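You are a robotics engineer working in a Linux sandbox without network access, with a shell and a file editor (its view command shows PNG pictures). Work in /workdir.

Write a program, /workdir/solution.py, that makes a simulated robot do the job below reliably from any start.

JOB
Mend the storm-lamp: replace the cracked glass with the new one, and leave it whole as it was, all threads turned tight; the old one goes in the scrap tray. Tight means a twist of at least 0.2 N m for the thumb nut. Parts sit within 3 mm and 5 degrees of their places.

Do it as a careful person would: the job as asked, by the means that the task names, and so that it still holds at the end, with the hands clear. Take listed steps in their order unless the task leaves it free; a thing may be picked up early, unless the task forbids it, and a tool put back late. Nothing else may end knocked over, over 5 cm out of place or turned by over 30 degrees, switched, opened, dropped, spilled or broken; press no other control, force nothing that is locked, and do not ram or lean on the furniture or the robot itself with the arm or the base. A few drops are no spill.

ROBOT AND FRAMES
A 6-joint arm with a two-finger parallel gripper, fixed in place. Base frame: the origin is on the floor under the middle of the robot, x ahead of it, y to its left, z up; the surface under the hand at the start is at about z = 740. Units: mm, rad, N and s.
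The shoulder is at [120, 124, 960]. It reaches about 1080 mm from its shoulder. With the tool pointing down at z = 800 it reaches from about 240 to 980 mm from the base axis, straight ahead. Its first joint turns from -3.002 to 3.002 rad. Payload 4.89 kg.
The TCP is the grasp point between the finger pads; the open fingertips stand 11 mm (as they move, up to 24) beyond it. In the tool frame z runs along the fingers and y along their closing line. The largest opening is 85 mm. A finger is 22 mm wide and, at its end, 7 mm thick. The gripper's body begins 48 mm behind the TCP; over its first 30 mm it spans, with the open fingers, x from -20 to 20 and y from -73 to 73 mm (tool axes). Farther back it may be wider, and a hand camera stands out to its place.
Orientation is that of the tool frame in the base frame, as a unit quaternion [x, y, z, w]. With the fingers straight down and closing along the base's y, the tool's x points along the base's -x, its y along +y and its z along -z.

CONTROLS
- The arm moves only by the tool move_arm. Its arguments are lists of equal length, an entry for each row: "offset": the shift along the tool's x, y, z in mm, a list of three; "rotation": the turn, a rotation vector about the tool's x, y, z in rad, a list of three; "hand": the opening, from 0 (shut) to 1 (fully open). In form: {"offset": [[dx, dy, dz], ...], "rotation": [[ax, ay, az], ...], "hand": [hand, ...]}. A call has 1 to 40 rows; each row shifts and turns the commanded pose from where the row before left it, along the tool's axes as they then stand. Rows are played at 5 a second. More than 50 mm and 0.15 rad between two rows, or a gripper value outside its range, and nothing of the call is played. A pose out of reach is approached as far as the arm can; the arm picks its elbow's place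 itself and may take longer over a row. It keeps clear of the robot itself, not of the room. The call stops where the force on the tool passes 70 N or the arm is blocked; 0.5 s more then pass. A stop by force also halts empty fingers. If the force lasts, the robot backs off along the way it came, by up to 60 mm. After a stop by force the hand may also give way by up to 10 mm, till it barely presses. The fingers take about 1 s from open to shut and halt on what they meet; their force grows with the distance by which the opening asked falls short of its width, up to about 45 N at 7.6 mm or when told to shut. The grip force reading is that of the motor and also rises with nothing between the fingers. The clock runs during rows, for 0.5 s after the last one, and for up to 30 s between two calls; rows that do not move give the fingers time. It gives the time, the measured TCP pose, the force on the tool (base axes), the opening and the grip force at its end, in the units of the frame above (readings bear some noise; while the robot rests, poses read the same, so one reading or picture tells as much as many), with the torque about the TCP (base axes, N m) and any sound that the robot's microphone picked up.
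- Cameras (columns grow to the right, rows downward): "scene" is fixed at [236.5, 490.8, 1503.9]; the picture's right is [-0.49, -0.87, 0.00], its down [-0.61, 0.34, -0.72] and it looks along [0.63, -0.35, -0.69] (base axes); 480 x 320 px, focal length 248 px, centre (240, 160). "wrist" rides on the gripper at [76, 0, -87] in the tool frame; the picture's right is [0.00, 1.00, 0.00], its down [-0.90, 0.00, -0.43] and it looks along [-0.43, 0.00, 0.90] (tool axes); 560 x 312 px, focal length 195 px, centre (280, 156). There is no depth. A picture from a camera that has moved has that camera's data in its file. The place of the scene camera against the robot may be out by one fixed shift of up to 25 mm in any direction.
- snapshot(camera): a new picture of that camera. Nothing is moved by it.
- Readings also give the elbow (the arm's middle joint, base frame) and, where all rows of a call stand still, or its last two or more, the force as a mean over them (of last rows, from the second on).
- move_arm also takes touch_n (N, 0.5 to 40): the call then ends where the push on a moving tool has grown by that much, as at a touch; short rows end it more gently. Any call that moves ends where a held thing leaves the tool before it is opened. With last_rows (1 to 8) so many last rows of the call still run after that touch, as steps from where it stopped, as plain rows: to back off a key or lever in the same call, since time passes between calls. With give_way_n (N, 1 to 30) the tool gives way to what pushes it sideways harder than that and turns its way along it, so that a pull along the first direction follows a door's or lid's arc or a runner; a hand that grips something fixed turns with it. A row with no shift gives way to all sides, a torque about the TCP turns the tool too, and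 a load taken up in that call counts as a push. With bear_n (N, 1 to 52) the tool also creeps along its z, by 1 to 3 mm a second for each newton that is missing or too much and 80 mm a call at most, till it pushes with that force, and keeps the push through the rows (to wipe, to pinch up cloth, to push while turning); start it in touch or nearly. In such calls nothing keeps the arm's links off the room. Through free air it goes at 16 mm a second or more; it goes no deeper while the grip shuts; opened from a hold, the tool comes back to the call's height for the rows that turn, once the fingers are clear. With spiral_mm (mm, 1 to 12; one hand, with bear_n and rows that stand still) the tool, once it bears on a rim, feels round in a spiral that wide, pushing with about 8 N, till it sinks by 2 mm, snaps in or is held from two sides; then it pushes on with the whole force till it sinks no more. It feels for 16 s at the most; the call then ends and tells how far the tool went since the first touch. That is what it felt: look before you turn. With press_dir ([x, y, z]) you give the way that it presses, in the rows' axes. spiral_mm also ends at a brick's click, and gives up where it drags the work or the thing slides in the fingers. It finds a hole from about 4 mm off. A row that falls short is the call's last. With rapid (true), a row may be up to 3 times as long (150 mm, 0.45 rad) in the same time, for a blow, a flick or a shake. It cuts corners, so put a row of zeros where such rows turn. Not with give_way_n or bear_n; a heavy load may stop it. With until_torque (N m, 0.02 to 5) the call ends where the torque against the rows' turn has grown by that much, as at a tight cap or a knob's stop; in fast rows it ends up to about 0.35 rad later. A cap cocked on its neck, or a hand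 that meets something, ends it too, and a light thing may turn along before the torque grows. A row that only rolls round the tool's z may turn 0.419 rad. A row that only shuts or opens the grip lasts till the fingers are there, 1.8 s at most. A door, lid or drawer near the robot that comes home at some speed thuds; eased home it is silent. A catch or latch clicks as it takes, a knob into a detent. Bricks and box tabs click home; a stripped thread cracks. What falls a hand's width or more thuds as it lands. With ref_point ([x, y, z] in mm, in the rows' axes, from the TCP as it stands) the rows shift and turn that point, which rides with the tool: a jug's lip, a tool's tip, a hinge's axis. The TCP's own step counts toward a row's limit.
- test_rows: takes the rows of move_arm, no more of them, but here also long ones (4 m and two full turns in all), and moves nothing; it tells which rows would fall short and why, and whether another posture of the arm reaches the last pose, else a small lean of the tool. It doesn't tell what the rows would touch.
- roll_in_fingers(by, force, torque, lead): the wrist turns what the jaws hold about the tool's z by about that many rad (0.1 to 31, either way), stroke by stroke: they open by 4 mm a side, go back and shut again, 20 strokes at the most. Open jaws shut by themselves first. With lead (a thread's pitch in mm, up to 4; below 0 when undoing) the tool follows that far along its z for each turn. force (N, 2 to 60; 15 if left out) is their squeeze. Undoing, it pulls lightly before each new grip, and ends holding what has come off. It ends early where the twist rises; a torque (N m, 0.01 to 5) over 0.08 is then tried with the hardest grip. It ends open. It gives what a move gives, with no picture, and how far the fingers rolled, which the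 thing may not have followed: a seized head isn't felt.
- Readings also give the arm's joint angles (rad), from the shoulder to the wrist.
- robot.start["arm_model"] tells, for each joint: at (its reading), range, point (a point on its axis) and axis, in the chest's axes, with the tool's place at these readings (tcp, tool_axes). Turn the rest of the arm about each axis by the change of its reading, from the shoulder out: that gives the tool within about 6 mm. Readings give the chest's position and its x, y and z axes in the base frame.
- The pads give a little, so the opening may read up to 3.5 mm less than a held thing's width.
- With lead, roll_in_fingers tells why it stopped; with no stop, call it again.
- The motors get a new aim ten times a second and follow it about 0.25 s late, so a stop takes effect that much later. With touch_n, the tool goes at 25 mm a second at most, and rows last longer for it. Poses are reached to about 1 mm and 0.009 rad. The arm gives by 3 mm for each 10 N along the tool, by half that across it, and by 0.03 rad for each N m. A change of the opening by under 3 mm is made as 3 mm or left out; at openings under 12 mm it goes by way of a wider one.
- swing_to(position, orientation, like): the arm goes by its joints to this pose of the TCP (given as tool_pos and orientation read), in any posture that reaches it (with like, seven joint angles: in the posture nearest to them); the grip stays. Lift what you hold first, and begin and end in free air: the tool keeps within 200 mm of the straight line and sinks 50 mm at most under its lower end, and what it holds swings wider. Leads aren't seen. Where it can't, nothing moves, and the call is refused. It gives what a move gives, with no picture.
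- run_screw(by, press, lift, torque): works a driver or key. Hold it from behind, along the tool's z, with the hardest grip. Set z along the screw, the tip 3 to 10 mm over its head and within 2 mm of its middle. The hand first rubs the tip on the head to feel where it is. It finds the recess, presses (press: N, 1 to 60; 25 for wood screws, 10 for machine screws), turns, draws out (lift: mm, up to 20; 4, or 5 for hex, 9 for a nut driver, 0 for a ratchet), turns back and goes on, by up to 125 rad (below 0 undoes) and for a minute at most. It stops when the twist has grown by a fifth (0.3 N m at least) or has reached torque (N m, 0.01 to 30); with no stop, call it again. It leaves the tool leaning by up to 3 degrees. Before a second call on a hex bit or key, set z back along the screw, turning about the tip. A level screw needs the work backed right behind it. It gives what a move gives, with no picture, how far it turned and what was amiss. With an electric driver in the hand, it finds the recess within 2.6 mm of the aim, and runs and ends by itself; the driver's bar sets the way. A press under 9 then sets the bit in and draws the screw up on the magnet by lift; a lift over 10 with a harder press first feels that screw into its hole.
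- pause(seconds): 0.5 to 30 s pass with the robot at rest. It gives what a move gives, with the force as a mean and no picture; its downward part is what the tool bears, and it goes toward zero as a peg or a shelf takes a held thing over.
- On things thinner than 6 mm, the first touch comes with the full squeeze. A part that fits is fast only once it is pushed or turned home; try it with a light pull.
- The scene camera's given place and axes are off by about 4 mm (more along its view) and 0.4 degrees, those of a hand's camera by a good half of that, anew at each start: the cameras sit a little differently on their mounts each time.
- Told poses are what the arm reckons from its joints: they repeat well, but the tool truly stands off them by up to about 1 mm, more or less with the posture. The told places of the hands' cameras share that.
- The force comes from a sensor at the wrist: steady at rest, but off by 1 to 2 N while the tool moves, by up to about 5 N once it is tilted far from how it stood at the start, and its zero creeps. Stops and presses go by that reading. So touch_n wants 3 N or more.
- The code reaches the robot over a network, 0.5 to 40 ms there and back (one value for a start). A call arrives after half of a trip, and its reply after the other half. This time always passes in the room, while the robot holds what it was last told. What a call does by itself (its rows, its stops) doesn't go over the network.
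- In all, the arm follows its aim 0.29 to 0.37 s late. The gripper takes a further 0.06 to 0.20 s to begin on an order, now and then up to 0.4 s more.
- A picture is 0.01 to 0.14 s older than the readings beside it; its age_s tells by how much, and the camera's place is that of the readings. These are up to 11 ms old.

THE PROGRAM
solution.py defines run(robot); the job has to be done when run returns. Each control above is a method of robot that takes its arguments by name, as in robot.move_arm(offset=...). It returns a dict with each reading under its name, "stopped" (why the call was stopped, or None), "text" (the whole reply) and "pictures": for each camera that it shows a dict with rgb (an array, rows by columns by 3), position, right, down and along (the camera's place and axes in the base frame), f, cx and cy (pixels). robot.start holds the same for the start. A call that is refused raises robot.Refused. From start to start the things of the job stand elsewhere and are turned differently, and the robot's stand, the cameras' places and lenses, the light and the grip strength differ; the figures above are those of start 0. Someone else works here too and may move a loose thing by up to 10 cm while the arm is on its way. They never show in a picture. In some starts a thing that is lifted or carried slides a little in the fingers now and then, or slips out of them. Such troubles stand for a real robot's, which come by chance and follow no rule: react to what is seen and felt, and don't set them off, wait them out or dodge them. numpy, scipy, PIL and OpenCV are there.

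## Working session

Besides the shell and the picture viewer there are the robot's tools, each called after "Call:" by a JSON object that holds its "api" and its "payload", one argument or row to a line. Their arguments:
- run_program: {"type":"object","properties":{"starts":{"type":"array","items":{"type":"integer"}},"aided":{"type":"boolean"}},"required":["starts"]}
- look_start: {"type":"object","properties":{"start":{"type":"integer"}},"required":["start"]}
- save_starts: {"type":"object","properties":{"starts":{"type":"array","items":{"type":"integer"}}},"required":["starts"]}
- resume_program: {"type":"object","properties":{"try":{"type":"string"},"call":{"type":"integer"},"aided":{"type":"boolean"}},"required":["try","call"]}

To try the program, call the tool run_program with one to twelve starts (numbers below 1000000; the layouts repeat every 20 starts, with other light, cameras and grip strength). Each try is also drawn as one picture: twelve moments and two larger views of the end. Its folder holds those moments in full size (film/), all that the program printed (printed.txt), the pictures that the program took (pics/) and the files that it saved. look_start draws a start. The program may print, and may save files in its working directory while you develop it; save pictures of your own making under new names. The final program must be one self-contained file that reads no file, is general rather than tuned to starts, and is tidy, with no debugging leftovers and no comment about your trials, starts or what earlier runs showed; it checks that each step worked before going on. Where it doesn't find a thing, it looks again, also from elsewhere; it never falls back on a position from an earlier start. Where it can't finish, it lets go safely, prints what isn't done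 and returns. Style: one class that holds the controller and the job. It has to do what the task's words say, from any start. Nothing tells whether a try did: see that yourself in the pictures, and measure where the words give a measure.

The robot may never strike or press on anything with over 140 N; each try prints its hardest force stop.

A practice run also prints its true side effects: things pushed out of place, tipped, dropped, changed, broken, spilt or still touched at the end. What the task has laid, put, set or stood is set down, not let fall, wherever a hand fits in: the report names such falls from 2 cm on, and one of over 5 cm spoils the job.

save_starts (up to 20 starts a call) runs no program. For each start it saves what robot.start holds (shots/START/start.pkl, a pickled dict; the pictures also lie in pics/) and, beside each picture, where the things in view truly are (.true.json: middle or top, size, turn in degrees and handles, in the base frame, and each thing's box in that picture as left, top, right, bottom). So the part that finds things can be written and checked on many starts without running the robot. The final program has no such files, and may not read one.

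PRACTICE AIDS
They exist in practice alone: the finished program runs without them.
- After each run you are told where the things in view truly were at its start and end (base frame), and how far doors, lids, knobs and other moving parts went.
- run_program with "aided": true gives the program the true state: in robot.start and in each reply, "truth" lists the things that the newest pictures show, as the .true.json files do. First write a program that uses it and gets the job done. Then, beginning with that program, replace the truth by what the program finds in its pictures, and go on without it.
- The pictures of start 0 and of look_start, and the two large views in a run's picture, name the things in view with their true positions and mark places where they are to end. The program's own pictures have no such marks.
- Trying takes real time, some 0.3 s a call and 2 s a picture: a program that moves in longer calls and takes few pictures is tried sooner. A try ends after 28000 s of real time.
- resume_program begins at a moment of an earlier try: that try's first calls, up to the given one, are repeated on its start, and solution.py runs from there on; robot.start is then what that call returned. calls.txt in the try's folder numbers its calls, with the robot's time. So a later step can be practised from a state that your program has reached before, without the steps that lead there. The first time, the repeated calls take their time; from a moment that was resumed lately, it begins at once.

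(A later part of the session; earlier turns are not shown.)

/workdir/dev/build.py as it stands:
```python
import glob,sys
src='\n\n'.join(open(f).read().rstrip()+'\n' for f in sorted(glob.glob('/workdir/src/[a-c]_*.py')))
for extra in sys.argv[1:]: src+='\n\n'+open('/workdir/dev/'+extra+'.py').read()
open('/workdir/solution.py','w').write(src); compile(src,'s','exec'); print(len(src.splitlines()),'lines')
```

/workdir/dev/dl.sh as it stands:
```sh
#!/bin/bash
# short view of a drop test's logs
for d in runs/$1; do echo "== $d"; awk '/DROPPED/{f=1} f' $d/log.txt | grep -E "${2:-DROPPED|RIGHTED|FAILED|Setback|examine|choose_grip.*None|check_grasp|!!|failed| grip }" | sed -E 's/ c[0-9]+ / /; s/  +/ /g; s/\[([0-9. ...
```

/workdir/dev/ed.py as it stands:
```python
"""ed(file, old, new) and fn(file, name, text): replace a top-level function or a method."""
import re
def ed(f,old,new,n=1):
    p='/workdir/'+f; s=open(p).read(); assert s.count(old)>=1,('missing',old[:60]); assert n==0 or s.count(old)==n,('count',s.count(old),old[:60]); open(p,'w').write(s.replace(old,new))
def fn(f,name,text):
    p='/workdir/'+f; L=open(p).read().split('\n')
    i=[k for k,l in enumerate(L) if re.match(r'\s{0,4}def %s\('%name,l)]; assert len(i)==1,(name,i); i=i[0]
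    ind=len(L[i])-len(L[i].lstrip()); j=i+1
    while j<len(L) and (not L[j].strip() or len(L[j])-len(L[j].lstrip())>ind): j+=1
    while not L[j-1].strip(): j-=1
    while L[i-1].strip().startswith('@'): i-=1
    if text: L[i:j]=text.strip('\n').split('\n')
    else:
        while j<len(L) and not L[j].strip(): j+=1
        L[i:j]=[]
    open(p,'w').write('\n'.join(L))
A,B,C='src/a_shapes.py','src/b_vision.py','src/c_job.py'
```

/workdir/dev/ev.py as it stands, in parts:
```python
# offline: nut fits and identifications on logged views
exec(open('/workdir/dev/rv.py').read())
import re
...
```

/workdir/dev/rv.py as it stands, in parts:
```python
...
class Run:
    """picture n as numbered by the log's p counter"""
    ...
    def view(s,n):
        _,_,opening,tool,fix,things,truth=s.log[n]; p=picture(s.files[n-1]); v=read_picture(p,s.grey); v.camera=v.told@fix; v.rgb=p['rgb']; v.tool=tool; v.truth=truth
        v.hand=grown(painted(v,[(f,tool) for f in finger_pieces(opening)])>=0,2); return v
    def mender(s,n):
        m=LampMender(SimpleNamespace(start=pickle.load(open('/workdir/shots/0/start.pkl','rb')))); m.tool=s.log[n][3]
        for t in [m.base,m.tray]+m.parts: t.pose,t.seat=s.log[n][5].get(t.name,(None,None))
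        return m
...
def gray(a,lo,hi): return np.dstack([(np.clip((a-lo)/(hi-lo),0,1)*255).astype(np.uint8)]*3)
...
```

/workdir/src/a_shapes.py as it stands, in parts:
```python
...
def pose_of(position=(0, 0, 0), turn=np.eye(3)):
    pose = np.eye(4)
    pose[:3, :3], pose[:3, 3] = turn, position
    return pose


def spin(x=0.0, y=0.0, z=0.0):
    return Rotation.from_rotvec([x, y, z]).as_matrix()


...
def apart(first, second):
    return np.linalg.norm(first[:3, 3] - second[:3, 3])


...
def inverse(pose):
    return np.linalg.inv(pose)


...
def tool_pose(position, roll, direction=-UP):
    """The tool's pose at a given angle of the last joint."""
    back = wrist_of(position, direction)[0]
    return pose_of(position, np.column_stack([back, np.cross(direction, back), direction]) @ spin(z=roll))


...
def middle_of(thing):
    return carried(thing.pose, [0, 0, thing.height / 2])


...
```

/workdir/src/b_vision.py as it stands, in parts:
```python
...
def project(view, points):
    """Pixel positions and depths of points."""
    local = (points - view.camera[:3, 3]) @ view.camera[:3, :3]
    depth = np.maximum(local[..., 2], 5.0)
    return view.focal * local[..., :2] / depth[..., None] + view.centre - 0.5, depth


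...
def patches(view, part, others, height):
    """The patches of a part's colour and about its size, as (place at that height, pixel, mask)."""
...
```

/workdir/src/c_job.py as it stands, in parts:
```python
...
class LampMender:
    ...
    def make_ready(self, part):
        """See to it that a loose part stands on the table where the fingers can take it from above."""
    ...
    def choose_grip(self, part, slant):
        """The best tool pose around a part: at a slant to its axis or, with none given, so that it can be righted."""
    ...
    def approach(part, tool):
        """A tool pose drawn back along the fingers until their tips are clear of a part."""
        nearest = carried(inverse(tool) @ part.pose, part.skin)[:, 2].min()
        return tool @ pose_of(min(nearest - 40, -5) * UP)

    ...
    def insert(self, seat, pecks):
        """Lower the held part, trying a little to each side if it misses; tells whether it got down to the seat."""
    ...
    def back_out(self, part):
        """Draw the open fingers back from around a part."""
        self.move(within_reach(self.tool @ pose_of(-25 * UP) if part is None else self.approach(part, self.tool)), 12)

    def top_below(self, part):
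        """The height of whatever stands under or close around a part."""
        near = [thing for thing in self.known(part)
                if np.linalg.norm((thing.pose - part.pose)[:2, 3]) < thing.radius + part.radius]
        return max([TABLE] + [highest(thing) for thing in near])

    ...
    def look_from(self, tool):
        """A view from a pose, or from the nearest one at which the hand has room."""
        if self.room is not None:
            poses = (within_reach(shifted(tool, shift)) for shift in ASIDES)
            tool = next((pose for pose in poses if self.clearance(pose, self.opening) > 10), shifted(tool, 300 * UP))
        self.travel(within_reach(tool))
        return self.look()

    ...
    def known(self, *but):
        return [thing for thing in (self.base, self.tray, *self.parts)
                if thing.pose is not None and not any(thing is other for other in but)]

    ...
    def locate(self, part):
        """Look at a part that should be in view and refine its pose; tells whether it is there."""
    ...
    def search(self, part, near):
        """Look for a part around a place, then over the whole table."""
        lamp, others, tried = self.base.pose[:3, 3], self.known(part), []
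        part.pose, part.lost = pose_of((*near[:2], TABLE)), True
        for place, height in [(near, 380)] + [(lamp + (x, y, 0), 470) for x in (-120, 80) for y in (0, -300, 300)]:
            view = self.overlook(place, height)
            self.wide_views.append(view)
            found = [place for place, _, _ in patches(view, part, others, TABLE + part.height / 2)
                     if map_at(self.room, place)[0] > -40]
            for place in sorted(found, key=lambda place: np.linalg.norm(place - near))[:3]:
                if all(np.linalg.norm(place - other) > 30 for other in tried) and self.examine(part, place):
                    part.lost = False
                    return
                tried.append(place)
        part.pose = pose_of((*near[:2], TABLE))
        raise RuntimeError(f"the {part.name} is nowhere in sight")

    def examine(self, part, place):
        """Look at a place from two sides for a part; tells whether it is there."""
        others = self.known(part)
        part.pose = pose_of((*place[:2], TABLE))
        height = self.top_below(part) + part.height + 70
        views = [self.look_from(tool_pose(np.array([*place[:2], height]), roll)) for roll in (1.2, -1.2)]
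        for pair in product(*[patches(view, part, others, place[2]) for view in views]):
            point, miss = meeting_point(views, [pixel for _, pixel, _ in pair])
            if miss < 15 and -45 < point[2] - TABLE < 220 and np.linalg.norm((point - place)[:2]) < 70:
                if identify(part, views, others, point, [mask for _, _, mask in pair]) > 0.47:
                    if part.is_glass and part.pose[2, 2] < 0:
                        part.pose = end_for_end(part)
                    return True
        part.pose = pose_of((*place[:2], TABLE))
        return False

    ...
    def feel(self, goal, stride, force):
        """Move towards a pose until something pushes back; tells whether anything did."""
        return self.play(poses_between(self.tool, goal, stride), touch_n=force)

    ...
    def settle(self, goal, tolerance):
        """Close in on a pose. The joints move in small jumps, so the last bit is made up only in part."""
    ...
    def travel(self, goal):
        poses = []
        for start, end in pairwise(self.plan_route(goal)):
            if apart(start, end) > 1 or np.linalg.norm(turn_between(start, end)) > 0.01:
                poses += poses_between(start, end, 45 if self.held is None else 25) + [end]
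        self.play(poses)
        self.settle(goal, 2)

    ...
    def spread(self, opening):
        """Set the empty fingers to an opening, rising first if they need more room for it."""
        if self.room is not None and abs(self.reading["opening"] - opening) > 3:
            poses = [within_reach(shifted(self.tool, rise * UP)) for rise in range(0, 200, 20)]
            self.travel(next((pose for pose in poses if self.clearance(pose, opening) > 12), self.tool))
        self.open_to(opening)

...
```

```bash
cd /workdir && for s in 17 18 19; do dev/dl.sh "022_start$s" 'DROPPED|RIGHTED|FAILED|Setback|examine|choose_grip.*None|!!|failed' | head -16; done
```

```text
== runs/022_start17
 319 p32 DROPPED cracked glass [592. 407.4] 85 0.1
 336 p37 examine cracked glass True at [805. 421.7 790. ] (764.6 422.4 767.9 h-89.7 l90.0) err[-0.4 -0.3 -0.1] y-89.0 t90 [..0.38, 0.38]
 336 p37 choose_grip cracked glass None (782.6 422.5 767.9 h-179.7 l158.8) roll 0.38 in part (0.0 0.0 82.0 h-3.8 l111.2) 
 363 p42 RIGHTED cracked glass (750.5 345.8 740.0 h-89.8 l0.0) err[ 0.5 -0.2 -0. ] y-35.0 t0
 382 p44 DROPPED cracked glass 0.85 10
 392 p47 examine cracked glass True at [752. 306. 790.] (775.8 354.6 767.9 h158.6 l90.0) err[ 0.6 -0.9 -0.1] y-21.0 t90 [..0.43, 0.43]
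 392 p47 choose_grip cracked glass None (769.2 337.9 767.9 h68.6 l153.0) roll 2.38 in part (-0.0 -0.0 82.0 h-3.7 l117.0) 
 406 p49 choose_grip cracked glass None (768.3 338.6 767.9 h68.4 l153.0) roll 2.38 in part (0.0 0.0 82.0 h-3.7 l117.0) 
 408 p50 choose_grip cracked glass None (768.3 336.0 767.9 h70.3 l153.0) roll 2.35 in part (0.0 0.0 82.0 h-3.7 l117.0) 
 417 p52 choose_grip cracked glass None (768.2 338.4 767.9 h68.4 l153.0) roll 2.38 in part (0.0 0.0 82.0 h-3.7 l117.0) 
 418 p53 choose_grip cracked glass None (768.5 336.2 767.9 h69.6 l153.0) roll 2.36 in part (0.0 0.0 82.0 h-3.7 l117.0) 
 427 p55 choose_grip cracked glass None (768.2 338.5 767.9 h68.5 l153.0) roll 2.38 in part (0.0 0.0 82.0 h-3.7 l117.0) 
 428 p56 choose_grip cracked glass None (768.4 335.8 767.9 h70.5 l153.0) roll 2.35 in part (0.0 -0.0 82.0 h-3.7 l117.0) 
 436 p58 choose_grip cracked glass None (768.1 338.4 767.9 h68.5 l153.0) roll 2.38 in part (0.0 0.0 82.0 h-3.7 l117.0) 
Setback (right the cracked glass): the cracked glass does not stay in one place.
== runs/022_start18
 317 p33 DROPPED cracked glass [607.8 219.3] 85 0.1
 337 p38 examine cracked glass True at [438.5 118.8 790. ] (468.0 132.9 767.9 h115.0 l90.0) err[-0.3 1.8 -0.1] y116.0 t90 [..0.43, 0.42]
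 337 p38 choose_grip cracked glass None (451.7 125.3 767.9 h25.0 l164.5) roll 2.76 in part (0.0 -0.0 82.0 h-11.2 l105.5) 
 381 p46 examine cracked glass True at [461.1 -33.2 790. ] (461.8 -27.9 740.0 h-162.4 l0.0) err[-0.2 0.1 -0. ] y174.0 t0 [..0.58, 0.57]
 381 p47 RIGHTED cracked glass (461.8 -27.9 740.0 h-162.4 l0.0) err[-0.2 0.1 -0. ] y174.0 t0
 403 p49 DROPPED cracked glass 0.85 10
 417 p52 examine cracked glass True at [454.6 -69.1 790. ] (433.9 -120.5 767.9 h-21.6 l90.0) err[-0.7 0. -0.1] y-21.0 t90 [..0.41, 0.42]
 417 p52 choose_grip cracked glass None (464.0 -44.2 767.9 h68.4 l153.0) roll 1.80 in part (0.0 0.0 82.0 h3.7 l117.0) 
 424 p53 choose_grip cracked glass None (462.9 -49.0 767.9 h67.2 l153.0) roll 1.81 in part (0.0 -0.0 82.0 h3.7 l117.0) 
 433 p55 choose_grip cracked glass None (464.6 -44.4 767.9 h68.5 l153.0) roll 1.80 in part (0.0 0.0 82.0 h3.7 l117.0) 
 434 p56 choose_grip cracked glass None (465.1 -46.9 767.9 h65.7 l153.0) roll 1.84 in part (-0.0 0.0 82.0 h3.7 l117.0) 
 443 p58 choose_grip cracked glass None (466.6 -46.2 767.9 h66.6 l153.0) roll 1.83 in part (0.0 -0.0 82.0 h3.7 l117.0) 
 444 p59 choose_grip cracked glass None (465.0 -47.1 767.9 h65.3 l153.0) roll 1.85 in part (0.0 -0.0 82.0 h3.7 l117.0) 
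 453 p61 choose_grip cracked glass None (464.6 -44.6 767.9 h68.5 l153.0) roll 1.80 in part (0.0 0.0 82.0 h3.7 l117.0) 
 454 p62 choose_grip cracked glass None (465.4 -47.9 767.9 h69.6 l153.0) roll 1.77 in part (0.0 -0.0 82.0 h3.7 l117.0) 
== runs/022_start19
 329 p34 DROPPED cracked glass [610.2 -0.1] 85 0.1
 348 p39 examine cracked glass True at [445.7 81.3 790. ] (461.4 76.3 767.9 h69.8 l90.0) err[ 0.4 1.6 -0.1] y-111.0 t90 [..0.41, 0.41]
 348 p39 choose_grip cracked glass None (444.5 82.5 767.9 h159.8 l158.8) roll 0.17 in part (0.0 0.0 82.0 h176.2 l111.2) 
 387 p46 examine cracked glass True at [445.6 192.1 790. ] (490.4 223.5 767.9 h128.0 l90.0) err[ 1. -0.3 -0.1] y-50.0 t90 [..0.38, 0.38]
 387 p46 choose_grip cracked glass None (476.2 212.4 767.9 h38.0 l153.0) roll 2.79 in part (0.0 0.0 82.0 h-11.2 l117.0) 
 396 p47 choose_grip cracked glass None (472.2 212.1 767.9 h39.6 l153.0) roll 2.77 in part (0.0 -0.0 82.0 h-11.3 l117.0) 
 404 p49 choose_grip cracked glass None (470.3 210.6 767.9 h38.9 l153.0) roll 2.78 in part (0.0 0.0 82.0 h-11.2 l117.0) 
 414 p51 choose_grip cracked glass None (470.4 211.1 767.9 h38.9 l153.0) roll 2.78 in part (-0.0 -0.0 82.0 h-11.2 l117.0) 
 426 p53 choose_grip cracked glass None (470.1 210.7 767.9 h38.8 l153.0) roll 2.78 in part (0.0 0.0 82.0 h-11.2 l117.0) 
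 427 p54 choose_grip cracked glass None (472.5 212.2 767.9 h40.0 l153.0) roll 2.77 in part (0.0 0.0 82.0 h-11.2 l117.0) 
 434 p56 choose_grip cracked glass None (469.9 210.3 767.9 h39.0 l153.0) roll 2.78 in part (-0.0 0.0 82.0 h-11.2 l117.0) 
 436 p57 choose_grip cracked glass None (472.0 212.0 767.9 h40.0 l153.0) roll 2.77 in part (-0.0 -0.0 82.0 h-11.2 l117.0) 
Setback (right the cracked glass): the cracked glass does not stay in one place.
 447 p59 choose_grip cracked glass None (470.0 210.4 767.9 h39.0 l153.0) roll 2.78 in part (0.0 0.0 82.0 h-11.2 l117.0) 
 448 p60 choose_grip cracked glass None (472.0 212.1 767.9 h40.1 l153.0) roll 2.77 in part (0.0 0.0 82.0 h-11.2 l117.0) 
```

```bash
cd /workdir && cat > /tmp/e.py <<'E'
import sys; sys.path.insert(0,'dev')
from ed import *
fn(C,'reach_for','''
    def reach_for(self, part, slant=0.0):
        """Bring the open fingers around a part, looking on the way until it is seen to stand still."""
        leeway = 8 if part.is_glass and slant is None else 2.8
        for _ in range(8):
            goal, before = self.choose_grip(part, slant), part.pose
            self.spread(part.gape)
            self.travel(self.approach(part, goal))
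            if not self.locate(part):
                self.search(part, middle_of(part))
                if slant is not None:
                    self.make_ready(part)
            elif apart(before, part.pose) < leeway:
                shift = part.pose @ inverse(before) if part.has_arms else pose_of((part.pose - before)[:3, 3])
                self.close_in(part, shift @ goal)
                before = part.pose
                if self.locate(part) and apart(before, part.pose) < leeway:
                    part.pose = before
                    return
                self.back_out(part)
        raise RuntimeError(f"the {part.name} does not stay in one place")

    def close_in(self, part, goal):
        self.settle(self.approach(part, goal), 0.7)
        if self.feel(goal, 5, 6) and apart(self.tool, goal) > 4:
            self.failed_grips.append(goal)
            self.back_out(part)
            raise RuntimeError(f"the fingers met something on the way to the {part.name}")
        self.settle(goal, 0.7)
''')
E
python /tmp/e.py; dev/dl.sh "022_start19" 'DROPPED|Setback|examine' | tail -9; cat > /tmp/a.py <<'E'
exec(open('/workdir/dev/rv.py').read())
import re
cols=[]
r=Run('022_start19'); L=open(r.dir+'/log.txt').read(); L=L[L.rindex('DROPPED'):]
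n0=int(re.search(r' p(\d+)',L).group(1)); ns=[int(x) for x in re.findall(r' p(\d+) +examine',L)]
for n in [n0+1]+[k for n in ns for k in (n-1,n)][:5]:
    m=r.mender(n); v=r.view(n); part=m.old_glass; t=[t for t in v.truth if 'cracked' in t['name']][0]; c=np.array(t['centre'])
    px=project(v,c)[0].astype(int); x,y=max(px[0]-70,0),max(px[1]-70,0); im=v.rgb.copy()
    for p in patches(v,part,m.known(part),790): im[p[2]&~ndimage.binary_erosion(p[2])]=(0,255,0)
    cols.append(np.vstack([cv2.resize(a[y:y+140,x:x+140],(200,200),interpolation=cv2.INTER_CUBIC) for a in (gray(v.cues['sooty'],-0.02,0.06),im)]))
Image.fromarray(np.hstack(cols)).save('/tmp/o.png')
E
python /tmp/a.py
```

```text
 601 p91 examine cracked glass False at [517.8 171.6 790. ] (517.8 171.6 740.0 h0.0 l0.0) err[-62.2 -86.4 -4. ] y46.0 t0 
 618 p96 examine cracked glass False at [514. 244.9 790. ] (514.0 244.9 740.0 h0.0 l0.0) err[-66. -13.1 -4. ] y46.0 t0 
Setback (scrap): the cracked glass is nowhere in sight.
 636 p101 examine cracked glass False at [590.2 276.4 790. ] (590.2 276.4 740.0 h0.0 l0.0) err[10.2 18.4 -4. ] y46.0 t0 [..0.45, 0.43]
 660 p107 examine cracked glass False at [523.6 204.4 790. ] (523.6 204.4 740.0 h0.0 l0.0) err[-56.4 -53.6 -4. ] y46.0 t0 
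Setback (scrap): the cracked glass is nowhere in sight.
 678 p112 examine cracked glass False at [589.9 276. 790. ] (589.9 276.0 740.0 h0.0 l0.0) err[ 9.9 18. -4. ] y46.0 t0 [..0.44, 0.45]
 692 p115 examine cracked glass False at [523.5 169.4 790. ] (523.5 169.4 740.0 h0.0 l0.0) err[-56.5 -88.6 -4. ] y46.0 t0 
 705 p119 examine cracked glass True at [513.6 270.9 790. ] (581.7 259.8 740.0 h-110.5 l0.0) err[ 1.7 1.8 -4. ] y46.0 t0 [..0.22, 0.2]
```

View /tmp/o.png

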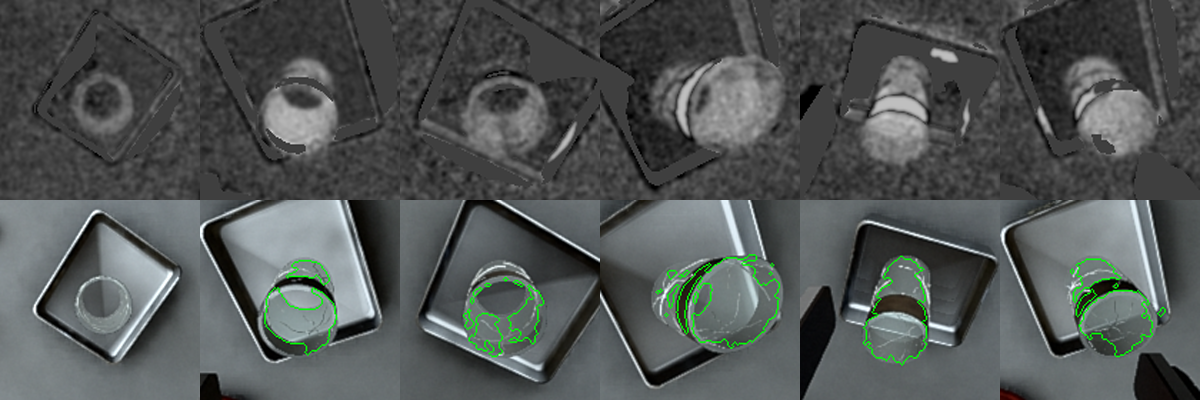

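```bash
cd /workdir && cat > /tmp/e.py <<'E'
import sys; sys.path.insert(0,'dev')
from ed import *
ed(C,'''        for place, height in [(near, 380)] + [(lamp + (x, y, 0), 470) for x in (-120, 80) for y in (0, -300, 300)]:
''','''        aside = spin(z=len(self.wide_views)) @ (100, 0, 0)
        places = [(near + aside, 380), (near - aside, 380)]
        for place, height in places + [(lamp + (x, y, 0), 470) for x in (-120, 80) for y in (0, -300, 300)]:
''')
ed(C,'''        height = self.top_below(part) + part.height + 70
        views = [self.look_from(tool_pose(np.array([*place[:2], height]), roll)) for roll in (1.2, -1.2)]
''','''        above = np.array([*place[:2], self.top_below(part) + part.height + 70])
        aside = pose_of((35 if part.is_glass else 0, 0, 0))
        views = [self.look_from(tool_pose(above, roll) @ aside) for roll in (1.2, -1.2)]
''')
E
python /tmp/e.py; python dev/build.py log
```

```text
1522 lines
```

Call:
{"api": "run_program", "payload": {
  "starts": [4,6,11,12,13,14,15,16,17,18,19,27],
  "aided": true
}}

```text
start 4: the program ran to its end; ended at 735 s after 399 calls; force stops 0; side effects: none; picture: runs/023_start4/film.png
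truly, at the start (base frame, mm): new glass middle [592.0, 100.0, 790.0], turned 125.0 degrees; storm-lamp hood middle [650.0, 260.0, 899.0], turned -90.0 degrees; thumb nut middle [650.0, 320.0, 893.0], turned -90.0 degrees; thumb nut middle [650.0, 200.0, 893.0], turned -90.0 degrees; cracked glass middle [650.0, 260.0, 830.0], turned -90.0 degrees; scrap tray top [736.0, 554.0, 744.0], turned -59.0 degrees; storm-lamp base middle [650.0, 260.0, 818.0], turned -90.0 degrees
truly, at the end (base frame, mm): new glass middle [650.0, 261.0, 830.0], turned 67.0 degrees; storm-lamp hood middle [650.0, 261.0, 899.0], turned 89.0 degrees; thumb nut middle [650.0, 321.0, 893.0], turned 2.0 degrees; thumb nut middle [649.0, 201.0, 893.0], turned -127.0 degrees; cracked glass middle [735.0, 552.0, 794.0], turned -128.0 degrees; scrap tray top [736.0, 554.0, 744.0], turned -59.0 degrees; storm-lamp base middle [650.0, 261.0, 818.0], turned -90.0 degrees
Setback (fit the new glass): the new glass has slid in the fingers.
The lamp is mended and the cracked glass is scrapped.

start 6: the program ran to its end; ended at 743 s after 397 calls; force stops 0; side effects: none; picture: runs/023_start6/film.png
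truly, at the start (base frame, mm): new glass middle [675.0, 223.0, 790.0], turned -95.0 degrees; storm-lamp hood middle [650.0, 410.0, 899.0], turned -90.0 degrees; thumb nut middle [650.0, 470.0, 893.0], turned -90.0 degrees; thumb nut middle [650.0, 350.0, 893.0], turned -90.0 degrees; cracked glass middle [650.0, 410.0, 830.0], turned -90.0 degrees; scrap tray top [691.0, 599.0, 744.0], turned -100.0 degrees; storm-lamp base middle [650.0, 410.0, 818.0], turned -90.0 degrees
truly, at the end (base frame, mm): new glass middle [650.0, 410.0, 830.0], turned -106.0 degrees; storm-lamp hood middle [650.0, 410.0, 899.0], turned -90.0 degrees; thumb nut middle [650.0, 470.0, 893.0], turned -60.0 degrees; thumb nut middle [649.0, 350.0, 893.0], turned -3.0 degrees; cracked glass middle [695.0, 600.0, 794.0], turned -122.0 degrees; scrap tray top [691.0, 599.0, 744.0], turned -100.0 degrees; storm-lamp base middle [650.0, 410.0, 818.0], turned -90.0 degrees; scrap tray middle [691.0, 599.0, 755.0], turned -100.0 degrees
Setback (screw the first nut tight): the first nut has slipped out of the fingers.
The lamp is mended and the cracked glass is scrapped.

start 11: the program ran to its end; ended at 688 s after 374 calls; force stops 0; side effects: none; picture: runs/023_start11/film.png
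truly, at the start (base frame, mm): new glass middle [593.0, 180.0, 790.0], turned 94.0 degrees; storm-lamp hood middle [600.0, 310.0, 899.0], turned -90.0 degrees; thumb nut middle [600.0, 370.0, 893.0], turned -90.0 degrees; thumb nut middle [600.0, 250.0, 893.0], turned -90.0 degrees; cracked glass middle [600.0, 310.0, 830.0], turned -90.0 degrees; scrap tray top [721.0, 546.0, 744.0], turned -111.0 degrees
truly, at the end (base frame, mm): new glass middle [599.0, 310.0, 830.0], turned 113.0 degrees; storm-lamp hood middle [599.0, 309.0, 899.0], turned -90.0 degrees; thumb nut middle [599.0, 370.0, 893.0], turned -55.0 degrees; thumb nut middle [598.0, 250.0, 893.0], turned -123.0 degrees; cracked glass middle [727.0, 546.0, 794.0], turned -134.0 degrees; scrap tray top [721.0, 546.0, 744.0], turned -111.0 degrees; storm-lamp base middle [599.0, 310.0, 818.0], turned -90.0 degrees
The lamp is mended and the cracked glass is scrapped.

start 12: the program ran to its end; ended at 802 s after 432 calls; force stops 0; side effects: none; picture: runs/023_start12/film.png
truly, at the start (base frame, mm): new glass middle [670.0, -24.0, 790.0], turned -90.0 degrees; storm-lamp hood middle [600.0, 260.0, 899.0], turned -90.0 degrees; thumb nut middle [600.0, 320.0, 893.0], turned -90.0 degrees; thumb nut middle [600.0, 200.0, 893.0], turned -90.0 degrees; cracked glass middle [600.0, 260.0, 830.0], turned -90.0 degrees; scrap tray top [535.0, 524.0, 744.0], turned -85.0 degrees
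truly, at the end (base frame, mm): new glass middle [599.0, 259.0, 830.0], turned -103.0 degrees; storm-lamp hood middle [600.0, 259.0, 899.0], turned -90.0 degrees; thumb nut middle [599.0, 319.0, 893.0], turned -73.0 degrees; thumb nut middle [599.0, 199.0, 893.0], turned -106.0 degrees; cracked glass middle [537.0, 526.0, 794.0], turned -105.0 degrees; scrap tray top [535.0, 524.0, 744.0], turned -85.0 degrees; storm-lamp base middle [599.0, 259.0, 818.0], turned -90.0 degrees; scrap tray middle [535.0, 524.0, 755.0], turned -85.0 degrees
Setback (fit the new glass): the new glass has slid in the fingers.
Setback (screw the second nut tight): the second nut has slid in the fingers.
The lamp is mended and the cracked glass is scrapped.

start 13: the program ran to its end; ended at 700 s after 374 calls; force stops 0; side effects: none; picture: runs/023_start13/film.png
truly, at the start (base frame, mm): new glass middle [760.0, 93.0, 790.0], turned 126.0 degrees; storm-lamp hood middle [700.0, 260.0, 899.0], turned -90.0 degrees; thumb nut middle [700.0, 320.0, 893.0], turned -90.0 degrees; thumb nut middle [700.0, 200.0, 893.0], turned -90.0 degrees; cracked glass middle [700.0, 260.0, 830.0], turned -90.0 degrees; scrap tray top [616.0, 489.0, 744.0], turned -88.0 degrees; storm-lamp base middle [700.0, 260.0, 818.0], turned -90.0 degrees
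truly, at the end (base frame, mm): new glass middle [700.0, 260.0, 830.0], turned 128.0 degrees; storm-lamp hood middle [700.0, 259.0, 899.0], turned -90.0 degrees; thumb nut middle [700.0, 320.0, 893.0], turned -10.0 degrees; thumb nut middle [700.0, 200.0, 893.0], turned -106.0 degrees; cracked glass middle [622.0, 494.0, 794.0], turned -105.0 degrees; scrap tray top [616.0, 489.0, 744.0], turned -88.0 degrees; storm-lamp base middle [700.0, 260.0, 818.0], turned -90.0 degrees; scrap tray middle [616.0, 489.0, 755.0], turned -88.0 degrees
The lamp is mended and the cracked glass is scrapped.

start 14: the program ran to its end; ended at 691 s after 367 calls; force stops 0; side effects: none; picture: runs/023_start14/film.png
truly, at the start (base frame, mm): new glass middle [623.0, 154.0, 790.0], turned 150.0 degrees; storm-lamp hood middle [650.0, 310.0, 899.0], turned -90.0 degrees; thumb nut middle [650.0, 370.0, 893.0], turned -90.0 degrees; thumb nut middle [650.0, 250.0, 893.0], turned -90.0 degrees; cracked glass middle [650.0, 310.0, 830.0], turned -90.0 degrees; scrap tray top [642.0, 604.0, 744.0], turned -53.0 degrees
truly, at the end (base frame, mm): new glass middle [650.0, 309.0, 830.0], turned 138.0 degrees; storm-lamp hood middle [650.0, 308.0, 899.0], turned 90.0 degrees; thumb nut middle [649.0, 369.0, 893.0], turned 41.0 degrees; thumb nut middle [650.0, 249.0, 893.0], turned -92.0 degrees; cracked glass middle [646.0, 606.0, 794.0], turned -99.0 degrees; scrap tray top [642.0, 604.0, 744.0], turned -53.0 degrees; storm-lamp base middle [650.0, 309.0, 818.0], turned -89.0 degrees
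The lamp is mended and the cracked glass is scrapped.

start 15: the program ran to its end; ended at 820 s after 442 calls; force stops 0; side effects: none; picture: runs/023_start15/film.png
truly, at the start (base frame, mm): new glass middle [780.0, 356.0, 790.0], turned 96.0 degrees; storm-lamp hood middle [650.0, 360.0, 899.0], turned -90.0 degrees; thumb nut middle [650.0, 420.0, 893.0], turned -90.0 degrees; thumb nut middle [650.0, 300.0, 893.0], turned -90.0 degrees; cracked glass middle [650.0, 360.0, 830.0], turned -90.0 degrees; scrap tray top [619.0, 580.0, 744.0], turned -59.0 degrees
truly, at the end (base frame, mm): new glass middle [650.0, 360.0, 830.0], turned 64.0 degrees; storm-lamp hood middle [650.0, 360.0, 899.0], turned 91.0 degrees; thumb nut middle [649.0, 420.0, 893.0], turned -116.0 degrees; thumb nut middle [650.0, 300.0, 893.0], turned -47.0 degrees; cracked glass middle [620.0, 580.0, 794.0], turned -105.0 degrees; scrap tray top [619.0, 580.0, 744.0], turned -59.0 degrees; storm-lamp base middle [650.0, 360.0, 818.0], turned -90.0 degrees; scrap tray middle [619.0, 580.0, 755.0], turned -59.0 degrees
Setback (screw the second nut tight): the second nut has slid in the fingers.
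Setback (screw the second nut tight): the second nut has slid in the fingers.
Setback (screw the second nut tight): the second nut has slid in the fingers.
The lamp is mended and the cracked glass is scrapped.

start 16: the program ran to its end; ended at 717 s after 384 calls; force stops 0; side effects: none; picture: runs/023_start16/film.png
truly, at the start (base frame, mm): new glass middle [576.0, 144.0, 790.0], turned 80.0 degrees; storm-lamp hood middle [600.0, 310.0, 899.0], turned -90.0 degrees; thumb nut middle [600.0, 370.0, 893.0], turned -90.0 degrees; thumb nut middle [600.0, 250.0, 893.0], turned -90.0 degrees; cracked glass middle [600.0, 310.0, 830.0], turned -90.0 degrees; scrap tray top [585.0, 603.0, 744.0], turned -93.0 degrees
truly, at the end (base frame, mm): new glass middle [600.0, 310.0, 830.0], turned 81.0 degrees; storm-lamp hood middle [599.0, 310.0, 899.0], turned -90.0 degrees; thumb nut middle [600.0, 370.0, 893.0], turned -56.0 degrees; thumb nut middle [599.0, 250.0, 893.0], turned -126.0 degrees; cracked glass middle [585.0, 606.0, 794.0], turned -94.0 degrees; scrap tray top [585.0, 603.0, 744.0], turned -93.0 degrees; storm-lamp base middle [600.0, 310.0, 818.0], turned -90.0 degrees
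The lamp is mended and the cracked glass is scrapped.

start 17: the program ran to its end; ended at 838 s after 462 calls; force stops 0; side effects: none; picture: runs/023_start17/film.png
truly, at the start (base frame, mm): new glass middle [565.0, 222.0, 790.0], turned -50.0 degrees; storm-lamp hood middle [600.0, 410.0, 899.0], turned -90.0 degrees; thumb nut middle [600.0, 470.0, 893.0], turned -90.0 degrees; thumb nut middle [600.0, 350.0, 893.0], turned -90.0 degrees; cracked glass middle [600.0, 410.0, 830.0], turned -90.0 degrees; scrap tray top [574.0, 618.0, 744.0], turned -121.0 degrees; storm-lamp base middle [600.0, 410.0, 818.0], turned -90.0 degrees; scrap tray middle [574.0, 618.0, 755.0], turned -121.0 degrees
truly, at the end (base frame, mm): new glass middle [598.0, 410.0, 830.0], turned -70.0 degrees; storm-lamp hood middle [597.0, 411.0, 899.0], turned -89.0 degrees; thumb nut middle [596.0, 471.0, 893.0], turned 36.0 degrees; thumb nut middle [599.0, 351.0, 893.0], turned -124.0 degrees; cracked glass middle [580.0, 621.0, 794.0], turned -117.0 degrees; scrap tray top [574.0, 618.0, 744.0], turned -121.0 degrees; storm-lamp base middle [597.0, 411.0, 818.0], turned -89.0 degrees; scrap tray middle [574.0, 618.0, 755.0], turned -121.0 degrees
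Setback (screw the second nut tight): the second nut has slid in the fingers.
Setback (screw the second nut tight): the second nut has slipped out of the fingers.
The lamp is mended and the cracked glass is scrapped.

start 18: the program ran to its end; ended at 702 s after 381 calls; force stops 0; side effects: none; picture: runs/023_start18/film.png
truly, at the start (base frame, mm): new glass middle [628.0, 35.0, 790.0], turned 142.0 degrees; storm-lamp hood middle [600.0, 210.0, 899.0], turned -90.0 degrees; thumb nut middle [600.0, 270.0, 893.0], turned -90.0 degrees; thumb nut middle [600.0, 150.0, 893.0], turned -90.0 degrees; cracked glass middle [600.0, 210.0, 830.0], turned -90.0 degrees; scrap tray top [715.0, 525.0, 744.0], turned -59.0 degrees; storm-lamp base middle [600.0, 210.0, 818.0], turned -90.0 degrees
truly, at the end (base frame, mm): new glass middle [599.0, 211.0, 830.0], turned 132.0 degrees; storm-lamp hood middle [598.0, 212.0, 899.0], turned 90.0 degrees; thumb nut middle [599.0, 272.0, 893.0], turned -5.0 degrees; thumb nut middle [599.0, 152.0, 893.0], turned -97.0 degrees; cracked glass middle [716.0, 524.0, 794.0], turned -102.0 degrees; scrap tray top [715.0, 525.0, 744.0], turned -59.0 degrees; storm-lamp base middle [599.0, 212.0, 818.0], turned -90.0 degrees
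The lamp is mended and the cracked glass is scrapped.

start 19: the program ran to its end; ended at 736 s after 393 calls; force stops 0; side effects: none; picture: runs/023_start19/film.png
truly, at the start (base frame, mm): new glass middle [533.0, -275.0, 790.0], turned 96.0 degrees; storm-lamp hood middle [600.0, 10.0, 899.0], turned -90.0 degrees; thumb nut middle [600.0, 70.0, 893.0], turned -90.0 degrees; thumb nut middle [600.0, -50.0, 893.0], turned -90.0 degrees; cracked glass middle [600.0, 10.0, 830.0], turned -90.0 degrees; scrap tray top [569.0, 264.0, 744.0], turned -124.0 degrees; storm-lamp base middle [600.0, 10.0, 818.0], turned -90.0 degrees; leaflet middle [798.0, -163.0, 873.0], turned -91.0 degrees
truly, at the end (base frame, mm): new glass middle [600.0, 10.0, 830.0], turned 26.0 degrees; storm-lamp hood middle [600.0, 10.0, 899.0], turned 90.0 degrees; thumb nut middle [600.0, 70.0, 893.0], turned -166.0 degrees; thumb nut middle [600.0, -50.0, 893.0], turned -147.0 degrees; cracked glass middle [569.0, 264.0, 794.0], turned -100.0 degrees; scrap tray top [569.0, 264.0, 744.0], turned -124.0 degrees; storm-lamp base middle [600.0, 10.0, 818.0], turned -90.0 degrees; leaflet middle [798.0, -163.0, 873.0], turned -91.0 degrees; scrap tray middle [569.0, 264.0, 755.0], turned -124.0 degrees
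The lamp is mended and the cracked glass is scrapped.

start 27: the program ran to its end; ended at 745 s after 390 calls; force stops 0; side effects: none; picture: runs/023_start27/film.png
truly, at the start (base frame, mm): new glass middle [599.0, -39.0, 790.0], turned 11.0 degrees; storm-lamp hood middle [650.0, 260.0, 899.0], turned -90.0 degrees; thumb nut middle [650.0, 320.0, 893.0], turned -90.0 degrees; thumb nut middle [650.0, 200.0, 893.0], turned -90.0 degrees; cracked glass middle [650.0, 260.0, 830.0], turned -90.0 degrees; scrap tray top [561.0, 457.0, 744.0], turned -96.0 degrees
truly, at the end (base frame, mm): new glass middle [650.0, 259.0, 830.0], turned 9.0 degrees; storm-lamp hood middle [650.0, 258.0, 899.0], turned 89.0 degrees; thumb nut middle [652.0, 319.0, 893.0], turned -17.0 degrees; thumb nut middle [649.0, 199.0, 893.0], turned -124.0 degrees; cracked glass middle [566.0, 461.0, 794.0], turned -116.0 degrees; storm-lamp base middle [650.0, 259.0, 818.0], turned -91.0 degrees; scrap tray middle [561.0, 457.0, 755.0], turned -96.0 degrees
The lamp is mended and the cracked glass is scrapped.
```

```bash
cd /workdir; python dev/summ.py '023*' | cut -c1-230 | head -50
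```

```text
023_start4   735 c399 p82   pecks new glass:1 hood:1 first nut:1 second nut:1 T ['0.25/0.31/0.42', '0.28/0.37/0.37'] minq lamp [0.77, 0.79] sits [0.66, 0.68] loc [0.7, 0.71] route [10.4]
      Setback (fit the new glass): the new glass has slid in the fingers.
023_start6   743 c397 p81   pecks new glass:1 hood:1 first nut:1 second nut:1 T ['0.32/0.32/0.37', '0.18/0.35/0.44'] minq lamp [0.74, 0.74] sits [0.64, 0.73] loc [0.77, 0.78] route [11.9]
         !! [] 456.6 [584.8, 275.3, 792.3] stopped in row 2: the held thing left the tool; th
      Setback (screw the first nut tight): the first nut has slipped out of the fingers.
023_start11   688 c374 p79   pecks new glass:1 hood:1 first nut:1 second nut:1 T ['0.24/0.29/0.42', '0.28/0.35/0.4'] minq lamp [0.76, 0.83] sits [0.68, 0.75] loc [0.0, 0.77] route [11.3, 11.5]
023_start12   802 c432 p92   pecks new glass:1 hood:1 first nut:1 second nut:1 T ['0.28/0.33/0.37', '0.24/0.34/0.35'] minq lamp [0.74, 0.76] sits [0.64, 0.7] loc [0.18, 0.63] route []
      Setback (fit the new glass): the new glass has slid in the fingers.
      Setback (screw the second nut tight): the second nut has slid in the fingers.
023_start13   700 c374 p73   pecks new glass:1 hood:1 first nut:1 second nut:1 T ['0.32/0.29/0.37', '0.24/0.33/0.39'] minq lamp [0.77, 0.78] sits [0.62, 0.74] loc [0.63, 0.74] route []
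023_start14   691 c367 p73   pecks new glass:1 hood:1 first nut:2 second nut:1 T ['0.23/0.3/0.4', '0.23/0.38/0.4'] minq lamp [0.76, 0.79] sits [0.69, 0.74] loc [0.76, 0.78] route [10.0, 11.7]
023_start15   820 c442 p93   pecks new glass:1 hood:1 first nut:1 second nut:1 T ['0.31/0.38/0.44', '0.32/0.36/0.4'] minq lamp [0.72, 0.8] sits [0.62, 0.78] loc [0.69, 0.7] route [10.5, 10.5]
      Setback (screw the second nut tight): the second nut has slid in the fingers.
      Setback (screw the second nut tight): the second nut has slid in the fingers.
      Setback (screw the second nut tight): the second nut has slid in the fingers.
023_start16   717 c384 p78   pecks new glass:1 hood:1 first nut:1 second nut:1 T ['0.27/0.33/0.37', '0.22/0.34/0.4'] minq lamp [0.75, 0.79] sits [0.7, 0.73] loc [0.21, 0.73] route []
023_start17   838 c462 p88   pecks new glass:1 hood:1 first nut:1 second nut:7! second nut:1 T ['0.28/0.31/0.38', '0.23/0.28/0.36'] minq lamp [0.79, 0.79] sits [0.68, 0.7] loc [0.68, 0.75] route []
      Setback (screw the second nut tight): the second nut has slid in the fingers.
         !! [] 678.2 [449.6, 470.6, 792.9] stopped in row 2: the held thing left the tool; th
      Setback (screw the second nut tight): the second nut has slipped out of the fingers.
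023_start18   702 c381 p77   pecks new glass:1 hood:1 first nut:1 second nut:1 T ['0.3/0.3/0.33', '0.27/0.33/0.33'] minq lamp [0.71, 0.79] sits [0.66, 0.67] loc [0.02, 0.68] route [9.9]
023_start19   736 c393 p74   pecks new glass:6 hood:1 first nut:1 second nut:1 T ['0.22/0.26/0.39', '0.29/0.3/0.35'] minq lamp [0.72, 0.74] sits [0.69, 0.73] loc [0.67, 0.79] route []
023_start27   745 c390 p73   pecks new glass:1 hood:1 first nut:1 second nut:1 T ['0.28/0.32/0.38', '0.3/0.35/0.35'] minq lamp [0.8, 0.81] sits [0.65, 0.71] loc [0.71, 0.75] route [11.4]
```

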